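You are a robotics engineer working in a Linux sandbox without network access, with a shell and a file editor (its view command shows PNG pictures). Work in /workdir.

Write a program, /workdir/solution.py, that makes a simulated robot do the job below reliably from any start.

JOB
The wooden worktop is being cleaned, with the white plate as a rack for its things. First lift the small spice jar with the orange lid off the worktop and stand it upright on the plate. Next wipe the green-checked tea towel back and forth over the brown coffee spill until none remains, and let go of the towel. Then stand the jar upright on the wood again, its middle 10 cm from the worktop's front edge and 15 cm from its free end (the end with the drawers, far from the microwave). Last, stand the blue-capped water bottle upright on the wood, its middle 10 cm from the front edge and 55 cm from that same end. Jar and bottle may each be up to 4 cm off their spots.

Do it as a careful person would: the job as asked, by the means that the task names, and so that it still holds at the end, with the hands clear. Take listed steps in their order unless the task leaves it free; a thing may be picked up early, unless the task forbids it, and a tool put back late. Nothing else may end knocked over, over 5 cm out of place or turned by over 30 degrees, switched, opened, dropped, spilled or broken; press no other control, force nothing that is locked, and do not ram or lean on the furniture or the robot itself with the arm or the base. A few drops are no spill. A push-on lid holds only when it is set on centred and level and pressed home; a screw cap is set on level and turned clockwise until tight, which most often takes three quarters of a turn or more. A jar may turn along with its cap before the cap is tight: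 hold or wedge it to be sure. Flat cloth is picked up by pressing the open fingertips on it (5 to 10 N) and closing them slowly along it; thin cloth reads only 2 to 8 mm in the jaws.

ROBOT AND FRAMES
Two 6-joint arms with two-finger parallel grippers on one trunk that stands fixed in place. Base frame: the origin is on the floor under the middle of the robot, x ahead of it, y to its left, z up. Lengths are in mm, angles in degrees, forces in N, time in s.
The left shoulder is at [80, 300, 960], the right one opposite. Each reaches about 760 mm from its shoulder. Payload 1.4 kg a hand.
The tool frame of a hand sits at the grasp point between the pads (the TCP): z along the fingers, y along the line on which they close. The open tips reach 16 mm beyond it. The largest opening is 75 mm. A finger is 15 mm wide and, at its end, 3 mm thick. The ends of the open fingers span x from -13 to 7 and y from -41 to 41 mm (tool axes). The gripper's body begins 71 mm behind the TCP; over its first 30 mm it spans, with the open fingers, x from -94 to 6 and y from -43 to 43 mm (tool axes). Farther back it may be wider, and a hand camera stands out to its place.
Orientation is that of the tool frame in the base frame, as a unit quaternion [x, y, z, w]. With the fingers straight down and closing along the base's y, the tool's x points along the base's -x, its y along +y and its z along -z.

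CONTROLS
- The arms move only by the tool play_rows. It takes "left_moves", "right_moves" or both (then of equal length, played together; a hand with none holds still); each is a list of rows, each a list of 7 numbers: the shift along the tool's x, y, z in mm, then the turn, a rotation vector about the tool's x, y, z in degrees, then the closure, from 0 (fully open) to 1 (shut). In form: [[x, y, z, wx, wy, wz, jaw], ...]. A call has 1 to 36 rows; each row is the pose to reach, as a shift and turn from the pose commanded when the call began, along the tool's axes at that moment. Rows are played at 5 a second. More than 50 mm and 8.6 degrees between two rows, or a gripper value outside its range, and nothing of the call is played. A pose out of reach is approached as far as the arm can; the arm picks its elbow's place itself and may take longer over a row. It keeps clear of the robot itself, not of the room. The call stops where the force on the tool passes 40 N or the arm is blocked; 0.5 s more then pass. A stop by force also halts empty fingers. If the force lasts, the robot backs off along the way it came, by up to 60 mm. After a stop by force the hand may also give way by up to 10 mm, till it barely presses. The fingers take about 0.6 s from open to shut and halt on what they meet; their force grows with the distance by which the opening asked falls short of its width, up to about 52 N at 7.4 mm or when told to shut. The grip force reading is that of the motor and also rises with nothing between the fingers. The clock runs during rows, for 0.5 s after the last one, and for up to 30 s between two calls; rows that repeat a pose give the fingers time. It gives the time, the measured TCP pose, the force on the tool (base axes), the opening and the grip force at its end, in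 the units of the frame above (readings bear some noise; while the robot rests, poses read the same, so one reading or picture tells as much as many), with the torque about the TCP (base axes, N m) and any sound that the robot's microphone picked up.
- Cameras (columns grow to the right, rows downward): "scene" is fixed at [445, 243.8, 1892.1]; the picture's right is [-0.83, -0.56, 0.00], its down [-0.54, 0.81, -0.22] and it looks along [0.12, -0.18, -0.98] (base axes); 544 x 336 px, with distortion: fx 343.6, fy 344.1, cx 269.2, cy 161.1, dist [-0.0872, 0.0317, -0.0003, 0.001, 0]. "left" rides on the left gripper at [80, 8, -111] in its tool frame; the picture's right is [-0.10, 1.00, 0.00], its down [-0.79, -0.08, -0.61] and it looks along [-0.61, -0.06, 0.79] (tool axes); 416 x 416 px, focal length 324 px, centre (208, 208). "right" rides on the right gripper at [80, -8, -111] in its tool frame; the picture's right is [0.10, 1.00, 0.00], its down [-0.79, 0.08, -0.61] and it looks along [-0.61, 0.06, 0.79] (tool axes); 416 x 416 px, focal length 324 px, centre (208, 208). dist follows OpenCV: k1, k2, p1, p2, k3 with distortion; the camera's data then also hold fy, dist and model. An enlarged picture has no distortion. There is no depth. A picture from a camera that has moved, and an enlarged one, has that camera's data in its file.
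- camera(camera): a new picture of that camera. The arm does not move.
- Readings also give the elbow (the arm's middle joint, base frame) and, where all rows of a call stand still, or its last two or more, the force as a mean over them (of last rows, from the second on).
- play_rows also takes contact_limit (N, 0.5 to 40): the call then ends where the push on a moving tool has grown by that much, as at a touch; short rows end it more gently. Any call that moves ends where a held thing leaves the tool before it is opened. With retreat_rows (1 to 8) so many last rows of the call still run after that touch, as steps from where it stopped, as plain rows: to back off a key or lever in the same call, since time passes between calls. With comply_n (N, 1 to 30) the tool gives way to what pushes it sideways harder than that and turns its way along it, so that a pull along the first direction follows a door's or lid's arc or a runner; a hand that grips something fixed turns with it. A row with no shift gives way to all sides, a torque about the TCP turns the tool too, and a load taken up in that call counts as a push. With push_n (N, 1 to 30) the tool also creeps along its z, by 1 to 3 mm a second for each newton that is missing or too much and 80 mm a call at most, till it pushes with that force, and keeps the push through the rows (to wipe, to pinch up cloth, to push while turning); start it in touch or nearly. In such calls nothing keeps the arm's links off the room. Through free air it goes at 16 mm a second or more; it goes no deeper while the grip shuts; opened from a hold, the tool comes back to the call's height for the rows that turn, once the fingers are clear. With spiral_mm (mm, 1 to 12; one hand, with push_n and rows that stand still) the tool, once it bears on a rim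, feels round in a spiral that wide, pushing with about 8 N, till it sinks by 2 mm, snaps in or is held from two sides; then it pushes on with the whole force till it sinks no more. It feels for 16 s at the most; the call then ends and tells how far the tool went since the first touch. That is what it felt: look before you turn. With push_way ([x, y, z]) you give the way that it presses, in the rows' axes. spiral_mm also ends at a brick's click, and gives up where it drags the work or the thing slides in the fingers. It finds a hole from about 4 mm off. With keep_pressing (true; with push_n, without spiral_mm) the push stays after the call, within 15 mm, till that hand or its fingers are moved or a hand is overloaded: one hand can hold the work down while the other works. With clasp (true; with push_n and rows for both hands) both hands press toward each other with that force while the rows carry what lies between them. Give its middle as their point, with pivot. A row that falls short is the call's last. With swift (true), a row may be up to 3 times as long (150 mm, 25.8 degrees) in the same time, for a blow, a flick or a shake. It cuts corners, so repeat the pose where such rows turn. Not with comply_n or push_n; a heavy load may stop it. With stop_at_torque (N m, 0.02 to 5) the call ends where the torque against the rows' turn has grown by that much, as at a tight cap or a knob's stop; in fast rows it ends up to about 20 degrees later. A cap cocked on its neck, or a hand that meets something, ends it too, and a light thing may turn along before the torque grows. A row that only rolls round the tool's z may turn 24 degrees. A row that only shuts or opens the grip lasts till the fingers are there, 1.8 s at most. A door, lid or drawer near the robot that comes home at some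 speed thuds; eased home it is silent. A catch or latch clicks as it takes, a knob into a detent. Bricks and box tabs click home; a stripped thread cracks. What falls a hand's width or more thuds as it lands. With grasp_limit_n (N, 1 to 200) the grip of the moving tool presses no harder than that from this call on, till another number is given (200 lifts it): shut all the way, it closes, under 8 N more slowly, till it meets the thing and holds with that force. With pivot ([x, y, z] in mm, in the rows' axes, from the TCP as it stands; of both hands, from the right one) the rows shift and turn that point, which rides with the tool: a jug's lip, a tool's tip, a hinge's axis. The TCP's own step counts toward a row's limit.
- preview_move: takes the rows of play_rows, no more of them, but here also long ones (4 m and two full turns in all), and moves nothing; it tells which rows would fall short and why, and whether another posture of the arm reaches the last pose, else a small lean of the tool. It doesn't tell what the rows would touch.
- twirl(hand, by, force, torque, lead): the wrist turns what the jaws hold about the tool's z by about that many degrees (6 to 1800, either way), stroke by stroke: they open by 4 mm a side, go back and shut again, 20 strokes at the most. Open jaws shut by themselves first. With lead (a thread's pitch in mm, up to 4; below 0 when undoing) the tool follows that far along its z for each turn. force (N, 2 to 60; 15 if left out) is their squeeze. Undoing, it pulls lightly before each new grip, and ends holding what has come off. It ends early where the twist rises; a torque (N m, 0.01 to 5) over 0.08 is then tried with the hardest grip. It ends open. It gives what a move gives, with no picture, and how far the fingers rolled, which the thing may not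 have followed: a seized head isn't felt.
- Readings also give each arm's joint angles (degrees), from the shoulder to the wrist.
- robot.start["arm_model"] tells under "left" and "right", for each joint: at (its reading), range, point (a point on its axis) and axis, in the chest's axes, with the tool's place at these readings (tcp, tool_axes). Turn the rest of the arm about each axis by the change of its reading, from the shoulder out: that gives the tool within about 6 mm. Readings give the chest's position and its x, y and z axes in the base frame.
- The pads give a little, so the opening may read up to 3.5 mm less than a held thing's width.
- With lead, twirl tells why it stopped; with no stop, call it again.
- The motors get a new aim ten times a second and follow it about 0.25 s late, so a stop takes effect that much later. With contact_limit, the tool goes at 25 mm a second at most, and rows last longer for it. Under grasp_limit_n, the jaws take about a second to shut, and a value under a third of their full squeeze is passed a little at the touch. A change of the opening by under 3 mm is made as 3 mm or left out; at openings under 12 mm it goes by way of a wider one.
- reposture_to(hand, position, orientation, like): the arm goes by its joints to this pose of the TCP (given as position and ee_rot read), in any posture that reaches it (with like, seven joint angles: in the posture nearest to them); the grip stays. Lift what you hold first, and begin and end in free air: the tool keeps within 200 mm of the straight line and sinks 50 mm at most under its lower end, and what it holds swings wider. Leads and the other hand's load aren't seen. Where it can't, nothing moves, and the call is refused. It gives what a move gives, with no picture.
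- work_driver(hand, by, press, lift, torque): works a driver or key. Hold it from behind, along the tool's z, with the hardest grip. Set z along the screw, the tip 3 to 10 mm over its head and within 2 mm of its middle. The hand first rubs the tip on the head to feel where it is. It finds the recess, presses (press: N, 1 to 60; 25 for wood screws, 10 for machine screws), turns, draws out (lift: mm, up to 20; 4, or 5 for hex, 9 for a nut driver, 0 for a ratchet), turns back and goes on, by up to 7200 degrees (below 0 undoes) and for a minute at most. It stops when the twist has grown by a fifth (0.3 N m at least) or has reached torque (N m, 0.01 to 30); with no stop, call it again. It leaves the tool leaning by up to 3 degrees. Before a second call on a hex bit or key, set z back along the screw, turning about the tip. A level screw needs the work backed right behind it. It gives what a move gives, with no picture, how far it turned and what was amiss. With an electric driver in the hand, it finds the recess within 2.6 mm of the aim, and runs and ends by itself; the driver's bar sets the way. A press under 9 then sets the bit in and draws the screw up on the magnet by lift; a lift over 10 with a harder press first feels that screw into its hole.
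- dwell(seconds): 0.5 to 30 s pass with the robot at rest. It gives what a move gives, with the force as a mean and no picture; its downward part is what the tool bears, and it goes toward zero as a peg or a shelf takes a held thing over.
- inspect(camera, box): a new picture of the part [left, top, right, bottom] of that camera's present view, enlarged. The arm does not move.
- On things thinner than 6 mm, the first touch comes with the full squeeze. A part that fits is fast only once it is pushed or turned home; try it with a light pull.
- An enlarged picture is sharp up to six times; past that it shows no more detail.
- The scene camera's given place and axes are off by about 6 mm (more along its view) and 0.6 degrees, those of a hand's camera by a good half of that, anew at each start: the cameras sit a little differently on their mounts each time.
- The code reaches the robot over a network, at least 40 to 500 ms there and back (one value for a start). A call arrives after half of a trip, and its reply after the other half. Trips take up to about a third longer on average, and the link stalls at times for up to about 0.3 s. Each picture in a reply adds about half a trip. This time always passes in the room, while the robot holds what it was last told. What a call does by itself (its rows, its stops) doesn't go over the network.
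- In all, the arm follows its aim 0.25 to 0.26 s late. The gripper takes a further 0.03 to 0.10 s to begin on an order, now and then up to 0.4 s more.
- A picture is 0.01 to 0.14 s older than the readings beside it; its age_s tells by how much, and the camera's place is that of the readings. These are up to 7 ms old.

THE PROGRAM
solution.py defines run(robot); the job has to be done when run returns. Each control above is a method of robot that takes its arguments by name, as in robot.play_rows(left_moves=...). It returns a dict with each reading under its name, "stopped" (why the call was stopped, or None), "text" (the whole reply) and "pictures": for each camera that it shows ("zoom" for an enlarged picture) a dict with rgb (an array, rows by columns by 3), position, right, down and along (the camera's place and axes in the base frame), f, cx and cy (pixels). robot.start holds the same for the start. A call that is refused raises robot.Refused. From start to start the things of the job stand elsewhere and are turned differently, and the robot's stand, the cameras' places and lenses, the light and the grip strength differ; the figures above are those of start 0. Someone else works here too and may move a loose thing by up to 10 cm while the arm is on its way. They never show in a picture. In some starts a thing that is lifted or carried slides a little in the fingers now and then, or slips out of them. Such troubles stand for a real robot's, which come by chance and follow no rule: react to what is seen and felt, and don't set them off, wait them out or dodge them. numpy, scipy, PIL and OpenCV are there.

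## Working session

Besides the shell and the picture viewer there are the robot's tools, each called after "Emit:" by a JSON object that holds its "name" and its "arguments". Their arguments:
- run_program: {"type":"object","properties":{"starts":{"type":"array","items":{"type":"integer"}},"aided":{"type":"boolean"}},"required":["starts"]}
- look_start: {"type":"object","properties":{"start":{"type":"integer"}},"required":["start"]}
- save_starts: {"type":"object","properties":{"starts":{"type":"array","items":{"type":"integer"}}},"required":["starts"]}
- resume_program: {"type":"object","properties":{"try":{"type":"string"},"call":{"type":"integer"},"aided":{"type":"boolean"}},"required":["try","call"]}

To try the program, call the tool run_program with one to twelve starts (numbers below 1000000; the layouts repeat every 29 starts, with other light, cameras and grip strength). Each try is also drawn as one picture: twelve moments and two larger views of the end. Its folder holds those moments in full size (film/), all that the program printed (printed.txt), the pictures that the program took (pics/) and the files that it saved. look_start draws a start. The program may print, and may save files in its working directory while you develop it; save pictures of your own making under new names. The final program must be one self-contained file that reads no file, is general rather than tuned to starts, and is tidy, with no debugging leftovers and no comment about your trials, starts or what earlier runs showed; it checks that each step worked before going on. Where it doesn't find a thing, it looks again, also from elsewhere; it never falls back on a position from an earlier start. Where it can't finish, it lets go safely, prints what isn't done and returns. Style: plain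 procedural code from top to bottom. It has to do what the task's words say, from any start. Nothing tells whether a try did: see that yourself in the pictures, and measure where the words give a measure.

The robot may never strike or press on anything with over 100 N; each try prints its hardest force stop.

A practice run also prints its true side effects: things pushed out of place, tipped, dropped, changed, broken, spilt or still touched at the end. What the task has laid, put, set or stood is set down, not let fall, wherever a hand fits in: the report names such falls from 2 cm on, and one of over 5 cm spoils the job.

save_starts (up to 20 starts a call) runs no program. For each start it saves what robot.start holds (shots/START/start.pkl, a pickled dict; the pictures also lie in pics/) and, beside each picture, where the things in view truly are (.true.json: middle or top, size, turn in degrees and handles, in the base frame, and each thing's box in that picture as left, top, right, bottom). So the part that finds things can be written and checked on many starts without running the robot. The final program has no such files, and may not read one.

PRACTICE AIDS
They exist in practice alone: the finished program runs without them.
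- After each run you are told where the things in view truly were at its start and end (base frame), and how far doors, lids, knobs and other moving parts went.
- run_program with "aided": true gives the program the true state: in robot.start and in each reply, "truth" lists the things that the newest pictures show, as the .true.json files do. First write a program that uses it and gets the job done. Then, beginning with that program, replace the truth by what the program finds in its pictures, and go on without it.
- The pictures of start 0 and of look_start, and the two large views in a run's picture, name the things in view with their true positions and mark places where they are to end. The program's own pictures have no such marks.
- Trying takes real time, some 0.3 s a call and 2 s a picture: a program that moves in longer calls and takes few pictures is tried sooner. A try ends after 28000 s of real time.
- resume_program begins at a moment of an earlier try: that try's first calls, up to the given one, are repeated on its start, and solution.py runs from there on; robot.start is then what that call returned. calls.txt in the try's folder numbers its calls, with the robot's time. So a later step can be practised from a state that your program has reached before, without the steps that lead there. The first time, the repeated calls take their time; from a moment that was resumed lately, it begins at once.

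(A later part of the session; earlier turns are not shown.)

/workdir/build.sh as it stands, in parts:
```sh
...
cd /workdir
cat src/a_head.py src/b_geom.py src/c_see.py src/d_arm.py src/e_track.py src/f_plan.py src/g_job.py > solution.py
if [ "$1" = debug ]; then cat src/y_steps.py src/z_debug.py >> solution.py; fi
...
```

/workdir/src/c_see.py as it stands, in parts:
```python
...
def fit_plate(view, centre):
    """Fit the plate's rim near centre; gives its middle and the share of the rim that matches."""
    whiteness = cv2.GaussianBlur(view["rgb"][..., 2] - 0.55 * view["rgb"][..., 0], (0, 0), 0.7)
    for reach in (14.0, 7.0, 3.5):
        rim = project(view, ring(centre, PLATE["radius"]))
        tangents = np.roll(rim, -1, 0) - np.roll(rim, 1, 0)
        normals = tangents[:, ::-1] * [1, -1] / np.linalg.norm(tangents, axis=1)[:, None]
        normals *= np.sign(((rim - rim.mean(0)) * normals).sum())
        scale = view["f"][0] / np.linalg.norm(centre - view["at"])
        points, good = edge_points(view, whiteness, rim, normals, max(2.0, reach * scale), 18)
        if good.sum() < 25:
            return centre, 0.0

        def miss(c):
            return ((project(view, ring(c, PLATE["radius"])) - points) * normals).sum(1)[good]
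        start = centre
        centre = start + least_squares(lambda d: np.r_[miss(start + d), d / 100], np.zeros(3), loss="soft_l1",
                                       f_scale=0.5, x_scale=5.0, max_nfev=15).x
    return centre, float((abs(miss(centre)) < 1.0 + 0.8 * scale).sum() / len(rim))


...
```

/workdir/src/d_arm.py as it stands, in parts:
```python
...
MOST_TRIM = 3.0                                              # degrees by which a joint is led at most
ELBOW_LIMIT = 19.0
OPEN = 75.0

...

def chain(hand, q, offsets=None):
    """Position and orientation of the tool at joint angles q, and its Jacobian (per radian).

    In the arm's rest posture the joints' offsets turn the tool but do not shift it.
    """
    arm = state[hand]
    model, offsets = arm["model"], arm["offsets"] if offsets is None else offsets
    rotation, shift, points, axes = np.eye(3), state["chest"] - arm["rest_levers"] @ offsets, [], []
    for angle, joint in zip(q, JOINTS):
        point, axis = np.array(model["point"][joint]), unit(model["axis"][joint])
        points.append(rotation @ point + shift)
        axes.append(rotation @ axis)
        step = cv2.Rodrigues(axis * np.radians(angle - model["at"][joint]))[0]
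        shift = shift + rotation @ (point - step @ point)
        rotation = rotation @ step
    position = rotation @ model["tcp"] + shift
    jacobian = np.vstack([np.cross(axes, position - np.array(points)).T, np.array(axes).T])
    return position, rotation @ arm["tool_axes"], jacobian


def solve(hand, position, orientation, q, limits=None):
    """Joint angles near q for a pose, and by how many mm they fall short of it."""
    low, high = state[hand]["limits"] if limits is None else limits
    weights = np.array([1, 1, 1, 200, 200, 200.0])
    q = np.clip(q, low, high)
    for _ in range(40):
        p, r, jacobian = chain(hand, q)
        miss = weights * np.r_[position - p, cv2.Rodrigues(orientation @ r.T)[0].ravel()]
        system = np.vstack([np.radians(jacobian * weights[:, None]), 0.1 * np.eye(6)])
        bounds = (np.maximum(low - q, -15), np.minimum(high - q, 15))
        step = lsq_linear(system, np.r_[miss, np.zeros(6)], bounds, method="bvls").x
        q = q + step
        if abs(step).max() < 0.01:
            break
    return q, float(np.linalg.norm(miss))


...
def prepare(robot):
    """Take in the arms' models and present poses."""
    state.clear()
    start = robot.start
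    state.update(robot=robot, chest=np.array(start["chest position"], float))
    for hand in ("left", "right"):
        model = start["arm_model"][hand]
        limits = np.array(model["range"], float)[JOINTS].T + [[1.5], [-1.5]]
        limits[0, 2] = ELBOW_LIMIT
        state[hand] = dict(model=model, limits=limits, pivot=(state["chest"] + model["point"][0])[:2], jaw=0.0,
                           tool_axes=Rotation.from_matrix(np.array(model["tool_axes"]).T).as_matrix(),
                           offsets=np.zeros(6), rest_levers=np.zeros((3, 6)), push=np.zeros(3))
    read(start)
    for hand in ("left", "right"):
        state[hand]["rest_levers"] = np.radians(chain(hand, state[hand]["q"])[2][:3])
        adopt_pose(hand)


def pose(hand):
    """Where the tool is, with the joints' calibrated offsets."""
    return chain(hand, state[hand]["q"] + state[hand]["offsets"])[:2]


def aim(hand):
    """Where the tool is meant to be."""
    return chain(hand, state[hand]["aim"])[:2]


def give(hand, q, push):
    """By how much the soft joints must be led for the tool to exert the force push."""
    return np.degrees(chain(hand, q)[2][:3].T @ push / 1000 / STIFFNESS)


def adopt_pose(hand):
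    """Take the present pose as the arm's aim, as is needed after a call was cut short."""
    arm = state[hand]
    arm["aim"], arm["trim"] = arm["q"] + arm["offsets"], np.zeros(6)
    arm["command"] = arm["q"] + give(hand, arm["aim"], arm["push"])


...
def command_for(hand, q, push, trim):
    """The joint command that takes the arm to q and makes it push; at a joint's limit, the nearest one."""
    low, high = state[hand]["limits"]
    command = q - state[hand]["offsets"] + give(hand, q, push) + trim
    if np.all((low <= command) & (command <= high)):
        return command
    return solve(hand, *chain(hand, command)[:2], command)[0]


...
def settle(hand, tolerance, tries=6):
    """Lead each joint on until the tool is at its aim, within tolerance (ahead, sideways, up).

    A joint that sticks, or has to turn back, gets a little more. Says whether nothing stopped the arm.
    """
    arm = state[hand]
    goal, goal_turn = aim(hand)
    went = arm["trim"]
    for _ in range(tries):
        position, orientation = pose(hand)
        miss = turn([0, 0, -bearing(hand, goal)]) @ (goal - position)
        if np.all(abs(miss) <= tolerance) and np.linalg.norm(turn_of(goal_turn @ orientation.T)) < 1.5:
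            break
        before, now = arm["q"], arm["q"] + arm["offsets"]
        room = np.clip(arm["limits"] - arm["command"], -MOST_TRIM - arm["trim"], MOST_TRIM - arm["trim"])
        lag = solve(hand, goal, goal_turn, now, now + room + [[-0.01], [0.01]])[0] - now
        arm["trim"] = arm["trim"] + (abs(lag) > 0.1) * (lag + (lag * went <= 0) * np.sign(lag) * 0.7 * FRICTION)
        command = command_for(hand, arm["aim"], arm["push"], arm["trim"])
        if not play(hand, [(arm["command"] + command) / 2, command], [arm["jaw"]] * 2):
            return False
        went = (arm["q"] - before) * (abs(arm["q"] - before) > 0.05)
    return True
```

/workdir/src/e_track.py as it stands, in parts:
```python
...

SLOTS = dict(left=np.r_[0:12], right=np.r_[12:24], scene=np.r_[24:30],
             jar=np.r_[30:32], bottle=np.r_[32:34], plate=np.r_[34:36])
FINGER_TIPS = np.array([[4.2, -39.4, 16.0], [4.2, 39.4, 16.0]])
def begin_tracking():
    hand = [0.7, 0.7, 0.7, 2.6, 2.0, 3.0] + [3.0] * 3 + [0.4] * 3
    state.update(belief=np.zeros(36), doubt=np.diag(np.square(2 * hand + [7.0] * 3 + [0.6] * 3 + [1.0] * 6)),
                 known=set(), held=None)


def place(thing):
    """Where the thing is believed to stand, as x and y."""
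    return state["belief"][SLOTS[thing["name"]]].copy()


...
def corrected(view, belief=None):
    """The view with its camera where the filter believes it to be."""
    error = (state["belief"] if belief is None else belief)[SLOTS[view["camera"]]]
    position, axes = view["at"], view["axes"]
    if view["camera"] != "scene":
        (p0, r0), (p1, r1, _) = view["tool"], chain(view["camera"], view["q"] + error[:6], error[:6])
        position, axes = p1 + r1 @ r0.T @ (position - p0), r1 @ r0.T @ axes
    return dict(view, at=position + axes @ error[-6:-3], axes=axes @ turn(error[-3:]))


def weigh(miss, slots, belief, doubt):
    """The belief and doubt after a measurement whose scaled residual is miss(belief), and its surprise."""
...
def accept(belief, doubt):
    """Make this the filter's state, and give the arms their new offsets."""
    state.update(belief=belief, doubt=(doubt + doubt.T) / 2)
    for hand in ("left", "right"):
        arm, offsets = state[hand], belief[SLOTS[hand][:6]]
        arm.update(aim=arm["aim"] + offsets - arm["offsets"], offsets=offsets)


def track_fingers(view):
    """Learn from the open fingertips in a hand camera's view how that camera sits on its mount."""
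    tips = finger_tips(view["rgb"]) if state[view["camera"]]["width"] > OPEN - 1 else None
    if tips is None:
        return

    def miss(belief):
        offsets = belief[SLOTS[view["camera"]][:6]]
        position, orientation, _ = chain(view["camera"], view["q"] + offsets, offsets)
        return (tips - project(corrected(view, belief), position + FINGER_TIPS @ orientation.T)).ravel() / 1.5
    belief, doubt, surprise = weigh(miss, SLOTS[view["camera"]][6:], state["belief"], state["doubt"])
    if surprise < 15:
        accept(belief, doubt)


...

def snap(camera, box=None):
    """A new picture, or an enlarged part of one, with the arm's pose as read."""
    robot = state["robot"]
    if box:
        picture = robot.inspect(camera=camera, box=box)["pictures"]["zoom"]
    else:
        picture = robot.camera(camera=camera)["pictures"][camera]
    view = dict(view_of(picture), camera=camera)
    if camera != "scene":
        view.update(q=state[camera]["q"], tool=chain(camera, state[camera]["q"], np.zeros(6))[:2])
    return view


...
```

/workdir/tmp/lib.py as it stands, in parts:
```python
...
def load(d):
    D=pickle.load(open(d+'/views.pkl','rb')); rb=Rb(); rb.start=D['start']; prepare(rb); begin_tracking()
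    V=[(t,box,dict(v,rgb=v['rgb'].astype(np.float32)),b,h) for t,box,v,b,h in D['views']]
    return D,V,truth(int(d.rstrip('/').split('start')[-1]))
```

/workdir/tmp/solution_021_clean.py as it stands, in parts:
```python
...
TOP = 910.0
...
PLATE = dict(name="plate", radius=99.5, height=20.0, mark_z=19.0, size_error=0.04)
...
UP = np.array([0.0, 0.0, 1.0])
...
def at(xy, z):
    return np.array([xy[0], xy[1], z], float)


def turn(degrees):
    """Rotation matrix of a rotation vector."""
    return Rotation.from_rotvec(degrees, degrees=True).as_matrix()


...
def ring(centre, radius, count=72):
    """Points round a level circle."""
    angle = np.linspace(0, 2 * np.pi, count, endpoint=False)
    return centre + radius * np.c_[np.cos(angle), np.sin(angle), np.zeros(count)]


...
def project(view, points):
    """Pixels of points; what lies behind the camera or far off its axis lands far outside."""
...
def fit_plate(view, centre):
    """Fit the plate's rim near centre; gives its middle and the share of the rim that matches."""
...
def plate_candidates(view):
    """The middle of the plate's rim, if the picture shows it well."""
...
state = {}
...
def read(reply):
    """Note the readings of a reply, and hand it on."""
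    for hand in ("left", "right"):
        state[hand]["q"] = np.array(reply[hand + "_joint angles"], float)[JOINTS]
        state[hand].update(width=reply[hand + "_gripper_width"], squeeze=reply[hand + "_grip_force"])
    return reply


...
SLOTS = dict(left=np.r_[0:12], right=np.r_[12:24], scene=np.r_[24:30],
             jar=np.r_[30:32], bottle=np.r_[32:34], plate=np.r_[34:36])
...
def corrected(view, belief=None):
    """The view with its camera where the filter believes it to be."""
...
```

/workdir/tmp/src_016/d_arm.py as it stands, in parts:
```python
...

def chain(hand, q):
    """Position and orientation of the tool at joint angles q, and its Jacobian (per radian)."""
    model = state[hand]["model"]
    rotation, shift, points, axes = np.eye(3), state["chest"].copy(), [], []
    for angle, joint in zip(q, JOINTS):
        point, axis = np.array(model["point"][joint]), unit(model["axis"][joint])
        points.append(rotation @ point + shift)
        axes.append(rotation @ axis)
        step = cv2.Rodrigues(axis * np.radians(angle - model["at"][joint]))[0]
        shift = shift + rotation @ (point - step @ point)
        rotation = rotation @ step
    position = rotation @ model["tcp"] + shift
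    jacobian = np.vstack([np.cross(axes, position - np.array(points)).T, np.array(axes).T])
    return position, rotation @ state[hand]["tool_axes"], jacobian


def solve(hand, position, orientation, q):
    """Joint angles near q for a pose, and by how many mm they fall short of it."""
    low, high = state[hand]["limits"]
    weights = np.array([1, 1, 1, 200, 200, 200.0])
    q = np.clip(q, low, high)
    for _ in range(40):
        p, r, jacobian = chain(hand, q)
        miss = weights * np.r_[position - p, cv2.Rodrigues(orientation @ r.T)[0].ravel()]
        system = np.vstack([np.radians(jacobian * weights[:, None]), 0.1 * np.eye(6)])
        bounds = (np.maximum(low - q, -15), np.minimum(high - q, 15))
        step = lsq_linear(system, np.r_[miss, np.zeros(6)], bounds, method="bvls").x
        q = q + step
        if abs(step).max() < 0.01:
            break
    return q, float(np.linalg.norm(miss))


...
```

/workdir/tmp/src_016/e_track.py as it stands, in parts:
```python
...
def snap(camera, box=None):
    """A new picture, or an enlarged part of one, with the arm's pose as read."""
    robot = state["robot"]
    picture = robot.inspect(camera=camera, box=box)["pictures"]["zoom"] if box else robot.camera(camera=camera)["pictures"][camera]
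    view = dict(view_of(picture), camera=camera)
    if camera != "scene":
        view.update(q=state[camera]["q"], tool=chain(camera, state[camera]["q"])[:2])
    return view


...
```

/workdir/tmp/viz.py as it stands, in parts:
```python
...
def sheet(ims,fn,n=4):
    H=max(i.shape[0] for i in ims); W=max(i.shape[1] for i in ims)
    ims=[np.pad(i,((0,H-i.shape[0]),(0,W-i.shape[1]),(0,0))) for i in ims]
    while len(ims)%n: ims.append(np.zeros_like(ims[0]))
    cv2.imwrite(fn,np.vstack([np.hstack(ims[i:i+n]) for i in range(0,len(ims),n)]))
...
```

```bash
cd /workdir && cat tmp/lib.py src/z_debug.py src/y_steps.py && cat tmp/heldviews.py && ls runs | tail -30
```

```text
import pickle,sys,time,json,glob,re
sys.path.insert(0,'/workdir/tmp')
for f in('a_head','b_geom','c_see','d_arm','e_track','f_plan','g_job'): exec(open(f'/workdir/src/{f}.py').read())
from viz import sheet
np.set_printoptions(precision=1,suppress=True,linewidth=190)
class Rb: pass
def truth(s):
    T={}
    for k in(s%29,s%29+29):
        for f in glob.glob(f'/workdir/shots/{k}/pics/*.true.json'):
            for x in json.load(open(f))['things']: T.setdefault(x['name'],x)
    t={k:np.array(T[n]['centre'][:2]) for k,n in(('jar','spice jar'),('bottle','water bottle'),('plate','side plate')) if n in T}
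    t['front']=T['counter worktop']['top'][0]-308; t['end']=T['counter worktop']['top'][1]+850
    return t
def load(d):
    D=pickle.load(open(d+'/views.pkl','rb')); rb=Rb(); rb.start=D['start']; prepare(rb); begin_tracking()
    V=[(t,box,dict(v,rgb=v['rgb'].astype(np.float32)),b,h) for t,box,v,b,h in D['views']]
    return D,V,truth(int(d.rstrip('/').split('start')[-1]))


# ---- debugging wrappers
import pickle, traceback
np.set_printoptions(precision=1, suppress=True, linewidth=200)
LOG = open("log.txt", "w")
_read = read
def read(reply):
    state["reply"] = reply
    return _read(reply)
def say(*a):
    print("%6.1f" % state["reply"]["time"], *a, file=LOG); LOG.flush()
def brief(x):
    if isinstance(x, dict): return x.get("name") or ("view" if "rgb" in x else {k: (round(v, 1) if isinstance(v, float) else v) for k, v in x.items() if not isinstance(v, np.ndarray)})
    if isinstance(x, np.ndarray): return x if x.size < 5 else "arr%s" % (x.shape,)
    if isinstance(x, (list, tuple)): return [brief(v) for v in x][:4]
    if callable(x): return ""
    return x
def wrap(name, after=None):
    f = globals()[name]
    def g(*a, **k):
        if not after: say(">", name, *[brief(x) for x in a])
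        r = f(*a, **k)
        if after: after(r, *a, **k)
        else: say("<", name, brief(r))
        return r
    globals()[name] = g
def after_move(r, hand, *a, **k):
    arm = state[hand]; g, G, _ = chain(hand, arm["aim"]); p, R = pose(hand); rep = state["reply"]
    say("   mv", hand[0], r, "aim", g, "err", p - g, turn_of(R @ G.T), "F", rep[hand + "_force"], "w", arm["width"], rep[hand + "_grip_force"], rep["stopped"] or "", rep.get("sound") or "")
def after_play(r, hand, *a, **k):
    t = state["reply"]["text"]
    if not r or "sound" in t or "heard" in t: say("   !!", t[:400].replace("\n", " | ")); print("!!", state["reply"]["time"], state["held"] and state["held"]["name"], (state["reply"]["stopped"] or t[t.find("chest axes"):][60:])[:70])
def after_look(r, cam, *a):
    say("   look", cam, sorted(r), *[place(t) for t in (JAR, BOTTLE, PLATE)], np.sqrt(np.diag(state["doubt"])[30:36].reshape(3, 2).sum(1)), state[cam]["offsets"] if cam != "scene" else "")
VIEWS = []
def after_snap(r, cam, box=None):
    VIEWS.append((state["reply"]["time"], box, dict(r, rgb=r["rgb"].astype(np.uint8)), state["belief"].copy(), state["held"] and state["held"]["name"]))
for n in DEBUG_STEPS: wrap(n)
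wrap("move", after_move); wrap("settle", after_move); wrap("grip", after_move); wrap("play", after_play); wrap("look", after_look); wrap("snap", after_snap)
def after_slide(r, *a):
    say("   slide", r)
    if abs(r - state["grasp"].get("said", 0)) > 4: print("slide", state["reply"]["time"], state["held"]["name"], r); state["grasp"]["said"] = r
wrap("slide_between", after_slide)
_track = track
def track(view, thing):
    was, known = place(thing), thing["name"] in state["known"]
    r = _track(view, thing)
    if known and "front" in state and np.linalg.norm(place(thing) - was) > 14: print("jump", state["reply"]["time"], view["camera"], thing["name"], was, place(thing))
    return r
_stains_left = stains_left
def stains_left():
    r = _stains_left()
    if len(r): print("stains", state["reply"]["time"], len(r), r.min(0), r.max(0))
    return r
_run = run
def run(robot):
    try:
        _run(robot)
    except Exception:
        print(traceback.format_exc()[-900:])
    print("front/end", np.array([state.get("front", 0), state.get("end", 0)]), *[place(t) for t in (JAR, BOTTLE, PLATE)])
    pickle.dump(dict(views=VIEWS, start={k: v for k, v in robot.start.items() if k != "pictures"}, front=state.get("front"), end=state.get("end"), spill=state.get("spill")), open("views.pkl", "wb"))
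DEBUG_STEPS = "survey search plan_grasp pick_up carry bring set_down take_towel release_towel wipe_lanes pinch_point stains_left towel_gap".split()
exec(open('tmp/lib.py').read())
d=sys.argv[1]; D,V,T=load(d); ims=[]
spans=[tuple(map(float,a.split('-'))) for a in sys.argv[2:]]
for t,box,v,b,held in V:
    if v['camera']=='left' and any(a<=t<=c for a,c in spans):
        im=cv2.resize(v['rgb'][:,:,::-1].astype(np.uint8),(300,300)); cv2.putText(im,'%.0f %s'%(t,held),(2,14),0,.5,(0,0,255),1); ims.append(im)
sheet(ims,'tmp/v.png',5)
018_start96
019_start100
019_start101
019_start102
019_start103
019_start104
019_start105
019_start106
019_start52
020_start52
021_start107
021_start108
021_start109
021_start110
021_start111
021_start112
021_start113
021_start114
021_start115
021_start116
021_start117
021_start118
022_start109
022_start111
022_start114
023_start114
024_start100
024_start105
024_start114
024_start85
```

```bash
cd /workdir && cat > tmp/heldplate.py <<'EOF'
exec(open('tmp/lib.py').read())
ims=[]
for d in sys.argv[1:]:
    D,V,T=load(d)
    seq=[]
    for t,box,v,b,held in V:
        if held=='jar' and v['camera']!='scene': seq.append((t,v,b))
        elif held is None and seq: break
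    for t,v,b in seq[-5:]:
        state['belief']=b; cv=corrected(v)
        im=v['rgb'][:,:,::-1].astype(np.uint8).copy()
        c=at(b[SLOTS['plate']],TOP+19)
        c2,share=fit_plate(cv,c); cand=plate_candidates(cv)
        for p in project(cv,ring(c,99.5)): cv2.circle(im,tuple(int(x) for x in p),1,(0,0,255),-1)
        im=cv2.resize(im,(300,300)); cv2.putText(im,'%.0f sh %.2f %d e%.0f'%(t,share,len(cand),v['q'][2]),(2,14),0,.5,(0,0,255),1); ims.append(im)
        print(d,t,v['q'][2],share,c2-c,[x-c for x in cand])
sheet(ims,'tmp/v.png',5)
EOF
python3 tmp/heldplate.py runs/022_start114 runs/022_start109 runs/022_start111 runs/019_start100
```

```text
runs/022_start114 59.9 94.5 0.6527777777777778 [-4.   0.1  3.8] []
runs/022_start114 64.1 70.7 0.6805555555555556 [-2.8 -0.2  2.8] []
runs/022_start114 68.3 23.6 0.0 [0. 0. 0.] []
runs/022_start109 44.9 102.9 0.5833333333333334 [-2.4  4.4  3.1] []
runs/022_start109 48.0 82.1 0.75 [-3.1  2.1  3.1] []
runs/022_start109 51.0 49.3 0.3472222222222222 [2.4 2.7 3.7] []
runs/022_start111 43.9 100.6 0.0 [0. 0. 0.] []
runs/022_start111 47.0 113.5 0.0 [0. 0. 0.] []
runs/022_start111 50.1 115.5 0.4444444444444444 [-0.7 -1.8  3.8] []
runs/022_start111 52.9 107.7 0.3611111111111111 [ 0.9 -2.   3.7] []
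runs/019_start100 43.4 93.7 0.6666666666666666 [-5.1 -1.5  4.5] []
runs/019_start100 46.5 67.6 0.7916666666666666 [-4.8 -1.6  3.7] []
runs/019_start100 50.0 27.6 0.375 [-6.8 -3.7  7.8] []
```

View /workdir/tmp/v.png

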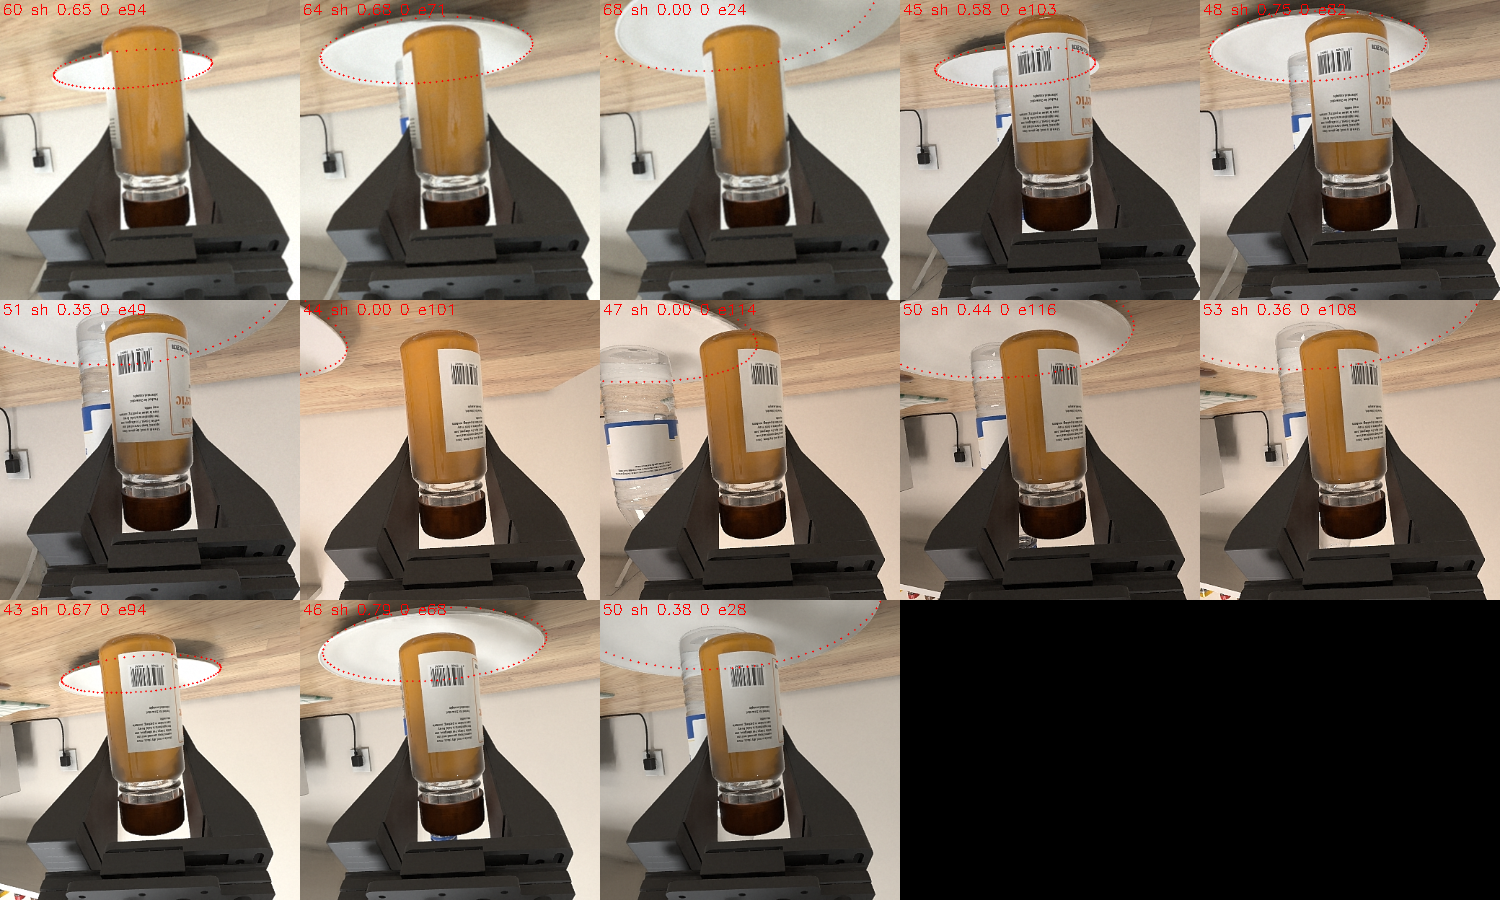

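```bash
cd /workdir && grep -l -i "left the\|leaves\|slipp\|has gone\|no longer" runs/*/log.txt runs/*/calls.txt runs/*/printed.txt 2>/dev/null | head -40; grep -h "!!" runs/0{10,12,13,14,16,17,18,19,22}_*/log.txt | cut -c1-150 | sed 's/^ *[0-9.]* *//' | sed 's/[0-9.]\+/N/g' | cut -c1-110 | sort | uniq -c | sort -rn | head -20
```

```text
runs/010_start1/log.txt
runs/013_start20/log.txt
runs/017_start41/log.txt
runs/017_start42/log.txt
runs/017_start43/log.txt
runs/018_start52/log.txt
runs/019_start52/log.txt
runs/010_start1/printed.txt
runs/011_start1/printed.txt
runs/013_start20/printed.txt
runs/017_start41/printed.txt
runs/017_start42/printed.txt
runs/017_start43/printed.txt
runs/017_start47/printed.txt
runs/018_start52/printed.txt
runs/019_start52/printed.txt
      3 !! time: N | left_position: [N, N, N] | left_ee_rot: [N, N, -N, N] | left_force: [N, -N, N] | left_mom
      1 !! time: N | left_position: [N, N, N] | left_ee_rot: [N, N, -N, N] | left_force: [N, N, N] | left_mean 
      1 !! time: N | left_position: [N, N, N] | left_ee_rot: [N, N, -N, N] | left_force: [N, -N, N] | left_mea
      1 !! time: N | left_position: [N, N, N] | left_ee_rot: [N, N, -N, N] | left_force: [-N, N, -N] | left_mo
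      1 !! time: N | left_position: [N, N, N] | left_ee_rot: [N, N, -N, N] | left_force: [-N, N, -N] | left_m
      1 !! time: N | left_position: [N, N, N] | left_ee_rot: [N, N, -N, N] | left_force: [-N, -N, -N] | left_m
      1 !! time: N | left_position: [N, -N, N] | left_ee_rot: [N, N, -N, N] | left_force: [N, -N, N] | left_mom
      1 !! time: N | left_position: [N, -N, N] | left_ee_rot: [N, N, -N, N] | left_force: [-N, N, -N] | left_mo
```

```bash
cd /workdir && grep -H "^!!\|^slide" runs/0{10,12,13,14,16,17,18,19,22}_*/printed.txt | cut -c1-170 | sed 's/runs.//; s/.printed.txt//' | head -80
```

```text
010_start1:!! 61.5 stopped in row 5 (left hand): the held thing left the tool; the commanded pose is now the measured one time: 61.5 | left_position: [61
010_start1:!! 63.1 None time: 63.1 | left_position: [610.9, 193.0, 1026.9] | left_ee_rot: [0.048, 0.843, -0.07, 0.531] | left_force: [1.0, 0.1, 0.4] | le
013_start1:slide 295.6 jar 29
013_start1:slide 299.0 jar 28
013_start1:slide 303.8 jar 29
013_start1:slide 308.2 jar 29
013_start20:slide 280.9 bottle 4
013_start20:slide 283.9 bottle 4
013_start20:slide 286.9 bottle 3
013_start20:slide 289.9 bottle 4
013_start20:!! 324.0 bottle stopped in row 10 (left hand): the held thing left the tool; the comma
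013_start6:slide 346.5 bottle 5
013_start8:slide 303.0 bottle 3
014_start15:slide 42.9 jar 35
014_start18:slide 248.1 jar 5
014_start22:slide 242.3 jar 22
014_start23:slide 58.4 jar 24
014_start23:slide 69.3 jar 30
014_start23:slide 71.6 jar 24
014_start23:slide 330.5 bottle 5
016_start31:slide 245.9 jar 8
016_start31:slide 247.8 jar 0
017_start41:!! 249.7 bottle stopped in row 9 (left hand): the held thing left the tool; the comman
017_start41:slide 287.7 bottle 5
017_start42:slide 212.4 jar 29
017_start42:!! 291.3 bottle stopped in row 6 (left hand): the held thing left the tool; the comman
017_start42:slide 325.4 bottle 42
017_start42:!! 327.4 bottle stopped in row 1 (left hand): the held thing left the tool; the comman
017_start43:slide 55.1 jar 5
017_start43:slide 60.9 jar 10
017_start43:slide 227.6 jar 24
017_start43:!! 306.4 bottle stopped in row 9 (left hand): the held thing left the tool; the comman
017_start43:slide 310.7 bottle 6
017_start46:slide 220.0 jar 26
017_start46:slide 302.3 bottle 5
017_start47:!! 105.9 None stopped in row 9 (right hand): the held thing left the tool; the comma
018_start49:slide 50.2 jar 20
018_start52:!! 231.4 jar stopped in row 8 (left hand): the held thing left the tool; the comman
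018_start93:slide 357.9 bottle 5
019_start102:slide 48.5 jar 18
019_start52:!! 279.6 bottle stopped in row 9 (left hand): the held thing left the tool; the comman
```

```bash
cd /workdir && for r in 018_start52 010_start1 013_start20 017_start41 019_start52 017_start43; do echo "== $r"; n=$(grep -n '!!' runs/$r/log.txt | head -1 | cut -d: -f1); sed -n "$((n-9)),$((n+5))p" runs/$r/log.txt | grep -v "look\|best_yaw" | cut -c1-330 | sed 's/left_ee_rot[^|]*|//; s/left_moment[^|]*|//'| cut -c1-200; done
```

```text
== 018_start52
 220.7    mv l True aim [614.4  83.5 974. ] err [ 0.8 -1.3 -0.1] [-0.   0.1 -0.1] F [-2.9, 1.6, -1.0] w 75.0 0.1  
 223.3    mv l None aim [614.4  83.5 974. ] err [ 0.7 -0.8  0.6] [-0.1  0.1  0.2] F [1.4, -0.2, 0.2] w 41.6 34.1  
 223.3 < pick_up True
 223.3 > bring jar {'hand': 'left', 'yaw': -21.4, 'pitch': 58, 'grip_height': 58} 
 223.3 > carry jar {'hand': 'left', 'yaw': -21.4, 'pitch': 58, 'grip_height': 58} 
 226.1    mv l True aim [ 614.4   83.5 1007.6] err [-0.6  0.1 -7.8] [0.3 1.  0.3] F [7.9, -3.2, -3.0] w 41.6 33.9  
 227.3    mv l True aim [ 614.4   83.5 1007.6] err [ 0.1 -0.6  1.1] [ 0.  -0.1 -0. ] F [-2.3, 2.0, -5.0] w 41.6 34.5  
 227.3    slide 0
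 231.4    !! time: 231.4 | left_position: [583.4, 133.2, 1021.4] |  left_force: [-3.6, 1.6, -1.3] |  left_gripper_width: 0.0 | left_grip_force: 8.1 | left_joint angles: [19.2, 19.7, 0.0, 91.9, 6.7, 95
 231.4    mv l False aim [ 587.1  137.8 1012.6] err [0. 0. 0.] [0. 0. 0.] F [-3.6, 1.6, -1.3] w 0.0 8.1 stopped in row 8 (left hand): the held thing left the tool; the commanded pose is now the measur
 231.4 < carry False
 231.4 < bring None
 231.4 > set_down
 232.8    mv l True aim [ 587.1  137.8 1011.6] err [-0.5  1.2 -1.4] [0.1 0.2 0. ] F [2.2, -0.8, 1.0] w 0.0 8.2  
== 010_start1
  47.7    mv l True aim [519.  261.1 992.9] err [-1.2  0.5 -0.1] [ 0.4 -0.3  0. ] F [-0.1, 0.7, 0.1] w 74.9 0.1  
  51.0    mv l True aim [576.4 256.2 976. ] err [ 1.2 -0.8  0.1] [ 0.3 -0.4 -0. ] F [-4.6, -0.1, -0.2] w 74.9 0.1  
  51.0    mv l True aim [576.4 256.2 976. ] err [ 1.2 -0.8  0.1] [ 0.3 -0.4 -0. ] F [-4.6, -0.1, -0.2] w 74.9 0.1  
  54.2    mv l None aim [576.4 256.2 976. ] err [ 2.5 -0.4  0.6] [ 0.3 -0.5  0.2] F [-3.1, 0.6, -0.5] w 43.2 18.7  
  54.2 < pick_up True
  54.2 > carry jar {'hand': 'left', 'yaw': -5.4, 'pitch': 60, 'grip_height': 66, 'short': 0} [620.1 114.3]
  56.4    mv l True aim [578.9 255.8 989.6] err [-0.8 -0.8 -7.1] [ 0.1  1.2 -0.1] F [-1.9, 1.3, -3.2] w 43.2 18.3  
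  59.2    mv l True aim [578.9 255.8 989.6] err [-1.5  0.1 -0. ] [0.  0.4 0. ] F [0.9, 0.3, -3.3] w 43.2 19.1  
  61.5    !! time: 61.5 | left_position: [613.6, 192.0, 1032.0] |  left_force: [2.2, -0.3, 2.1] |  left_gripper_width: 23.4 | left_grip_force: 0.1 | left_joint angles: [10.7, 20.6, 0.0, 91.5, 1.9, 90.
  61.5    mv l False aim [ 601.5  192.7 1019.5] err [0. 0. 0.] [0. 0. 0.] F [2.2, -0.3, 2.1] w 23.4 0.1 stopped in row 5 (left hand): the held thing left the tool; the commanded pose is now the measur
  61.5 < carry False
  61.5 > set_down jar {'hand': 'left', 'yaw': -18.3, 'pitch': 60, 'grip_height': 66, 'short': 0}
  63.1    !! time: 63.1 | left_position: [610.9, 193.0, 1026.9] |  left_force: [1.0, 0.1, 0.4] | left_mean force: [-0.27, 0.2, 0.84] |  left_gripper_width: 0.0 | left_grip_force: 0.6 | left_joint angl
  63.1    mv l True aim [ 601.5  192.7 1019.5] err [-2.8  1.6 -5.9] [0.3 1.2 0.1] F [1.0, 0.1, 0.4] w 0.0 0.6  
== 013_start20
 308.8    mv l True aim [ 497.1   27.3 1050.1] err [ 1.7  1.1 -0.7] [-0.1  0.1  0.1] F [0.0, -0.7, -1.3] w 74.8 0.1  
 309.8    mv l True aim [ 497.1   27.3 1050.1] err [-1.  -0.4 -0.9] [-0.1  0.1 -0. ] F [4.0, -1.2, 0.2] w 74.8 0.0  
 312.1    mv l True aim [ 553.5   -8.4 1030. ] err [-1.4 -1.2 -2.8] [ 0.3  0.2 -0.2] F [-3.8, 3.7, -1.4] w 74.8 0.0  
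 317.3    mv l False aim [ 553.5   -8.4 1030. ] err [ 0.6  2.5 -0.9] [0.1 0.2 0.3] F [2.9, -2.0, 0.8] w 74.8 0.1  
 320.1    mv l None aim [ 553.5   -8.4 1030. ] err [ 0.   2.1 -1.7] [0.1 0.4 0.2] F [3.8, -4.0, 0.2] w 54.8 21.8  
 320.1 < pick_up True
 320.1 > bring bottle {'hand': 'left', 'yaw': -31.9, 'pitch': 80, 'grip_height': 120, 'short': 0} 
 320.1 > carry bottle {'hand': 'left', 'yaw': -31.9, 'pitch': 80, 'grip_height': 120, 'short': 0} 
 324.0    !! time: 324.0 | left_position: [559.1, -6.6, 1136.4] |  left_force: [1.5, -2.0, 1.4] |  left_gripper_width: 29.9 | left_grip_force: 22.2 | left_joint angles: [32.2, 16.6, 0.0, 95.7, -23.4, 
 324.0    mv l False aim [ 559.5   -6.3 1129.5] err [0. 0. 0.] [0. 0. 0.] F [1.5, -2.0, 1.4] w 29.9 22.2 stopped in row 10 (left hand): the held thing left the tool; the commanded pose is now the meas
 324.0 < carry False
 324.0    slide 0
 324.0 < bring None
 324.0 > set_down
== 017_start41
 241.6    mv l True aim [ 574.5  116.1 1056.1] err [ 1.9  0.8 -0.3] [ 0.3 -0.2  0.1] F [-0.8, 0.2, -1.0] w 74.9 0.0  
 241.6    mv l True aim [ 574.5  116.1 1056.1] err [ 1.9  0.8 -0.3] [ 0.3 -0.2  0.1] F [-0.8, 0.2, -1.0] w 74.9 0.0  
 244.0    mv l True aim [ 637.6   93.6 1036. ] err [ 0.1  1.5 -4.3] [0.5 0.2 0.2] F [-5.2, 2.0, -0.9] w 74.9 0.1  
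 244.9    mv l True aim [ 637.6   93.6 1036. ] err [ 0.2  0.8 -1.6] [0.1 0.4 0.1] F [-3.0, 1.0, -1.3] w 74.9 0.1  
 246.9    mv l None aim [ 637.6   93.6 1036. ] err [ 0.4  1.2 -1.6] [0.  0.5 0. ] F [-3.4, 1.5, 0.8] w 56.5 22.7  
 246.9 < pick_up True
 246.9 > bring bottle {'hand': 'left', 'yaw': -19.7, 'pitch': 80, 'grip_height': 120} 
 246.9 > carry bottle {'hand': 'left', 'yaw': -19.7, 'pitch': 80, 'grip_height': 120} 
 249.7    !! time: 249.7 | left_position: [635.7, 89.1, 1135.0] |  left_force: [2.1, -0.5, 0.9] |  left_gripper_width: 36.7 | left_grip_force: 0.1 | left_joint angles: [19.7, 22.7, 0.0, 86.8, -19.6, 8
 249.7    mv l False aim [ 640.    92.9 1133.7] err [0. 0. 0.] [0. 0. 0.] F [2.1, -0.5, 0.9] w 36.7 0.1 stopped in row 9 (left hand): the held thing left the tool; the commanded pose is now the measur
 249.7 < carry False
 249.7 > carry bottle {'hand': 'left', 'yaw': -19.7, 'pitch': 80, 'grip_height': 120} 
 251.9    mv l True aim [ 640.    92.9 1156.2] err [ 1.  -0.6  4.1] [-0.3 -0.8 -0.1] F [4.4, 0.1, -5.6] w 30.6 23.7  
 253.0    mv l True aim [ 640.    92.9 1156.2] err [1.4 1.5 1.9] [-0.2 -0.5  0.1] F [-0.6, -0.1, -4.8] w 30.6 23.7  
== 019_start52
 270.2    mv l True aim [ 611.5   67.5 1056.1] err [0.5 1.1 0.4] [-0.   0.   0.3] F [-3.3, 0.6, 0.3] w 75.0 0.0  
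 270.2    mv l True aim [ 611.5   67.5 1056.1] err [0.5 1.1 0.4] [-0.   0.   0.3] F [-3.3, 0.6, 0.3] w 75.0 0.0  
 273.0    mv l True aim [ 673.2   41.5 1036. ] err [-0.9  2.4 -5.6] [0.4 1.  0.2] F [-6.4, 3.2, -1.2] w 75.0 0.0  
 274.1    mv l True aim [ 673.2   41.5 1036. ] err [-0.3 -0.5 -2.8] [0.1 0.7 0. ] F [-5.3, 2.0, -0.1] w 75.0 0.1  
 276.5    mv l None aim [ 673.2   41.5 1036. ] err [ 0.5 -2.4  0.2] [-0.2  0.1 -0.2] F [-2.7, 1.0, 0.5] w 56.4 23.8  
 276.5 < pick_up True
 276.5 > bring bottle {'hand': 'left', 'yaw': -22.9, 'pitch': 80, 'grip_height': 120} 
 276.5 > carry bottle {'hand': 'left', 'yaw': -22.9, 'pitch': 80, 'grip_height': 120} 
 279.6    !! time: 279.6 | left_position: [668.5, 33.0, 1144.9] |  left_force: [-4.1, 3.2, -1.5] |  left_gripper_width: 40.9 | left_grip_force: 0.1 | left_joint angles: [24.4, 34.9, 0.0, 67.8, -14.5, 
 279.6    mv l False aim [ 677.6   37.3 1133.7] err [0. 0. 0.] [0. 0. 0.] F [-4.1, 3.2, -1.5] w 40.9 0.1 stopped in row 9 (left hand): the held thing left the tool; the commanded pose is now the measu
 279.6 < carry False
 279.6 < bring None
 279.6 > set_down
 281.0    mv l True aim [ 677.6   37.3 1132.7] err [0.8 1.9 0.6] [ 0.1 -0.   0.1] F [-0.1, 0.2, 0.8] w 30.0 22.0  
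== 017_start43
 297.6    mv l True aim [ 661.5  158.5 1056.1] err [ 1.1  0.  -1.2] [0.3 0.3 0.1] F [-7.0, 1.6, -2.3] w 75.0 0.0  
 297.6    mv l True aim [ 661.5  158.5 1056.1] err [ 1.1  0.  -1.2] [0.3 0.3 0.1] F [-7.0, 1.6, -2.3] w 75.0 0.0  
 300.2    mv l True aim [ 726.4  143.2 1036. ] err [-0.8  1.4 -5.8] [0.5 0.6 0.2] F [-12.8, 2.5, -1.6] w 75.0 0.1  
 301.2    mv l True aim [ 726.4  143.2 1036. ] err [-0.4  1.1 -0.7] [0.3 0.7 0.2] F [-7.2, 1.5, -3.4] w 75.0 0.1  
 303.3    mv l None aim [ 726.4  143.2 1036. ] err [0.9 1.6 1.5] [-0.   0.3  0.2] F [-4.6, 0.9, -0.4] w 55.2 24.7  
 303.3 < pick_up True
 303.3 > bring bottle {'hand': 'left', 'yaw': -13.2, 'pitch': 80, 'grip_height': 120} 
 303.3 > carry bottle {'hand': 'left', 'yaw': -13.2, 'pitch': 80, 'grip_height': 120} 
 306.4    !! time: 306.4 | left_position: [710.3, 139.6, 1159.8] |  left_force: [3.2, -0.5, 1.1] |  left_gripper_width: 31.0 | left_grip_force: 8.1 | left_joint angles: [13.8, 35.9, 0.0, 65.4, -15.9, 
 306.4    mv l False aim [ 729.1  141.3 1136.8] err [0. 0. 0.] [0. 0. 0.] F [3.2, -0.5, 1.1] w 31.0 8.1 stopped in row 9 (left hand): the held thing left the tool; the commanded pose is now the measur
 306.4 < carry False
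 306.4 > carry bottle {'hand': 'left', 'yaw': -13.2, 'pitch': 80, 'grip_height': 120} 
 308.6    mv l True aim [ 729.1  141.3 1159.4] err [-1.9  3.3 13. ] [-0.2 -1.5  0.3] F [-8.7, 0.8, -7.3] w 30.8 24.2  
 310.7    mv l True aim [ 729.1  141.3 1159.4] err [ 1.1  0.  -1.9] [0.  0.1 0.1] F [3.1, -0.5, -1.6] w 30.8 23.8  
```

```bash
cd /workdir && cp -r src tmp/src_021 && python3 - <<'EOF'
import re
def sub(path, pairs):
    s=open(path).read()
    for a,b in pairs:
        assert s.count(a)==1,(path,a,s.count(a))
        s=s.replace(a,b)
    open(path,'w').write(s)
sub('src/d_arm.py',[
('''ELBOW_LIMIT = 19.0
''','''MOST_MADE_UP = 8.6                                           # degrees by which a joint's reading is corrected at most
ELBOW_LIMIT = 19.0
'''),
('''def chain(hand, q, offsets=None):
    """Position and orientation of the tool at joint angles q, and its Jacobian (per radian).

    In the arm's rest posture the joints' offsets turn the tool but do not shift it.
    """
    arm = state[hand]
    model, offsets = arm["model"], arm["offsets"] if offsets is None else offsets
    rotation, shift, points, axes = np.eye(3), state["chest"] - arm["rest_levers"] @ offsets, [], []
''','''def chain(hand, q):
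    """Position and orientation of the tool as read at joint angles q, and its Jacobian (per radian)."""
    model = state[hand]["model"]
    rotation, shift, points, axes = np.eye(3), state["chest"], [], []
'''),
('''    return position, rotation @ arm["tool_axes"], jacobian

''','''    return position, rotation @ state[hand]["tool_axes"], jacobian


def true_chain(hand, q, errors=None):
    """The same for the tool as it truly lies. The errors are six offsets of the joints and a swing of the arm.

    The readings make up for the swing, and for the shift that the offsets cause in the rest posture,
    but only for a share of both where that takes too much of a joint, as when the arm is stretched.
    """
    arm = state[hand]
    errors = arm["errors"] if errors is None else errors
    position, orientation, jacobian = chain(hand, q + errors[:6])
    shift, pivot = -arm["rest_levers"] @ errors[:6], at(arm["pivot"], 0)
    needed = np.degrees(np.linalg.lstsq(jacobian, np.r_[shift, 0, 0, 0], rcond=None)[0])
    share = MOST_MADE_UP / max(abs(needed).max(), MOST_MADE_UP)
    swing = turn((1 - share) * errors[6] * UP)
    return pivot + swing @ (position - pivot) + share * shift, swing @ orientation, jacobian

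'''),
('''def solve(hand, position, orientation, q, limits=None):''','''def solve(hand, position, orientation, q, limits=None):'''),
('''        p, r, jacobian = chain(hand, q)
        miss = weights''','''        p, r, jacobian = true_chain(hand, q)
        miss = weights'''),
('''offsets=np.zeros(6), rest_levers=np.zeros((3, 6)), push=np.zeros(3))''','''errors=np.zeros(7), push=np.zeros(3))'''),
('''    """Where the tool is, with the joints' calibrated offsets."""
    return chain(hand, state[hand]["q"] + state[hand]["offsets"])[:2]''','''    """Where the tool is, as far as the arm's errors are known."""
    return true_chain(hand, state[hand]["q"])[:2]'''),
('''    return chain(hand, state[hand]["aim"])[:2]''','''    return true_chain(hand, state[hand]["aim"])[:2]'''),
('''arm["q"] + arm["offsets"], np.zeros(6)''','''arm["q"], np.zeros(6)'''),
('''    command = q - state[hand]["offsets"] + give(hand, q, push) + trim''','''    command = q + give(hand, q, push) + trim'''),
('''*chain(hand, command)[:2], command)[0]''','''*true_chain(hand, command)[:2], command)[0]'''),
('''        before, now = arm["q"], arm["q"] + arm["offsets"]
''','''        before = arm["q"]
'''),
('''lag = solve(hand, goal, goal_turn, now, now + room + [[-0.01], [0.01]])[0] - now''','''lag = solve(hand, goal, goal_turn, before, before + room + [[-0.01], [0.01]])[0] - before'''),
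])
sub('src/e_track.py',[
('''SLOTS = dict(left=np.r_[0:12], right=np.r_[12:24], scene=np.r_[24:30],
             jar=np.r_[30:32], bottle=np.r_[32:34], plate=np.r_[34:36])''',
'''SLOTS = dict(left=np.r_[0:13], right=np.r_[13:26], scene=np.r_[26:32],
             jar=np.r_[32:34], bottle=np.r_[34:36], plate=np.r_[36:38])'''),
('''[0.7, 0.7, 0.7, 2.6, 2.0, 3.0] + [3.0] * 3''','''[0.7, 0.7, 0.7, 2.6, 2.0, 3.0, 1.0] + [3.0] * 3'''),
('np.zeros(36)','np.zeros(38)'),
('''chain(view["camera"], view["q"] + error[:6], error[:6])''','''true_chain(view["camera"], view["q"], error[:7])'''),
('''give the arms their new offsets."""''','''tell the arms their errors."""'''),
('''        arm, offsets = state[hand], belief[SLOTS[hand][:6]]
        arm.update(aim=arm["aim"] + offsets - arm["offsets"], offsets=offsets)
''','''        state[hand]["errors"] = belief[SLOTS[hand][:7]]
'''),
('''        offsets = belief[SLOTS[view["camera"]][:6]]
        position, orientation, _ = chain(view["camera"], view["q"] + offsets, offsets)
''','''        position, orientation, _ = true_chain(view["camera"], view["q"], belief[SLOTS[view["camera"]][:7]])
'''),
('''SLOTS[view["camera"]][6:], state''','''SLOTS[view["camera"]][7:], state'''),
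('''tool=chain(camera, state[camera]["q"], np.zeros(6))[:2])''','''tool=chain(camera, state[camera]["q"])[:2])'''),
('''def snap(camera''','''def track_rim(view):
    """Learn from what a held thing leaves in sight of the plate's rim how the hand lies to it, above all sideways."""
    seen_from, z = corrected(view), TOP + PLATE["mark_z"]
    centre, share = fit_plate(seen_from, at(place(PLATE), z))
    seen = (centre - seen_from["at"]) @ seen_from["axes"]

    def miss(belief):
        camera = corrected(view, belief)
        return (seen - (at(belief[SLOTS["plate"]], z) - camera["at"]) @ camera["axes"]) / (3.0, 12.0, 12.0)
    belief, doubt, surprise = weigh(miss, np.r_[SLOTS[view["camera"]], SLOTS["plate"]], state["belief"], state["doubt"])
    if share > 0.25 and surprise < 14:
        accept(belief, doubt)


def snap(camera'''),
])
sub('src/c_see.py',[('if good.sum() < 25:','if good.sum() < 15:')])
sub('src/z_debug.py',[('g, G, _ = chain(hand, arm["aim"])','g, G = aim(hand)'),('[30:36]','[32:38]'),('state[cam]["offsets"]','state[cam]["errors"]')])
EOF
grep -n "offsets" src/[a-gxyz]*.py | grep -v c_see; cat tmp/towel110.py; ls tmp/*.py
```

```text
src/d_arm.py:37:    """The same for the tool as it truly lies. The errors are six offsets of the joints and a swing of the arm.
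src/d_arm.py:39:    The readings make up for the swing, and for the shift that the offsets cause in the rest posture,
exec(open('tmp/lib.py').read())
from PIL import Image
def pic(f):
    j=json.load(open(f[:-4]+'.json')); j['rgb']=np.array(Image.open(f).convert('RGB')); return view_of(j)
if __name__=='__main__':
    ims=[]
    for n in('071_right','074_right','077_right','072_scene'):
        v=pic(f'runs/021_start110/pics/{n}.png')
        places, tint, seen = tints(v, (480, -700), (980, 300), TOP + 4, 3.0, [])
        red, green, blue = cv2.split(cv2.GaussianBlur(tint, (0, 0), 0.7))
        _,col,_=top_view(v,(480, -700), (980, 300), TOP + 4, 3.0)
        lc=np.log(col+4); warmth=lc[...,0]-lc[...,2]
        T=(abs(places[...,0]-660)<110)&(abs(places[...,1]+334)<70)&seen; W=(abs(places[...,1]+334)>130)&(abs(places[...,1]+334)<170)&(places[...,0]>520)&(places[...,0]<800)&seen
        print(n,'towel warmth',np.percentile(warmth[T],[10,50,90]).round(2).tolist(),'wood',np.percentile(warmth[W],[10,50,90]).round(2).tolist(),'g-r towel',np.percentile((green-red)[T],[10,50,90]).round(3).tolist(),'wood',np.percentile((green-red)[W],[10,50,90]).round(3).tolist())
        _,c=find_towel(v,480,[])
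        im=col[:,:,::-1].astype(np.uint8).copy(); im[c]=(im[c]*0.5+np.array([127,0,0])).astype(np.uint8); ims.append(cv2.resize(im,None,fx=2,fy=2))
    sheet(ims,'tmp/v.png',2)
tmp/bshape.py
tmp/calib_tail.py
tmp/cols.py
tmp/downs.py
tmp/ekf2.py
tmp/ekf3.py
tmp/exp1.py
tmp/exp2.py
tmp/fake.py
tmp/far.py
tmp/fit.py
tmp/fitcal.py
tmp/fitcal2.py
tmp/fitcal3.py
tmp/fitcal4.py
tmp/fitm.py
tmp/fitm2.py
tmp/g_job_012.py
tmp/goal.py
tmp/held.py
tmp/heldplate.py
tmp/heldviews.py
tmp/kin.py
tmp/lay.py
tmp/lib.py
tmp/lib0.py
tmp/margin.py
tmp/margin2.py
tmp/margin3.py
tmp/margin4.py
tmp/meas.py
tmp/mont.py
tmp/moved.py
tmp/pics.py
tmp/replay.py
tmp/resume_tail.py
tmp/rng.py
tmp/rng2.py
tmp/rng3.py
tmp/settles.py
tmp/simset.py
tmp/solution_021_clean.py
tmp/stn.py
tmp/t1.py
tmp/t2.py
tmp/t3.py
tmp/t4.py
tmp/t5.py
tmp/tarm.py
tmp/tcap.py
tmp/tdet.py
tmp/tips.py
tmp/tmiss.py
tmp/towel110.py
tmp/tplan.py
tmp/tplan2.py
tmp/tr.py
tmp/treach.py
tmp/tres.py
tmp/truthlog.py
tmp/tslide.py
tmp/tspill.py
tmp/ttrack.py
tmp/viz.py
tmp/wipes.py
```

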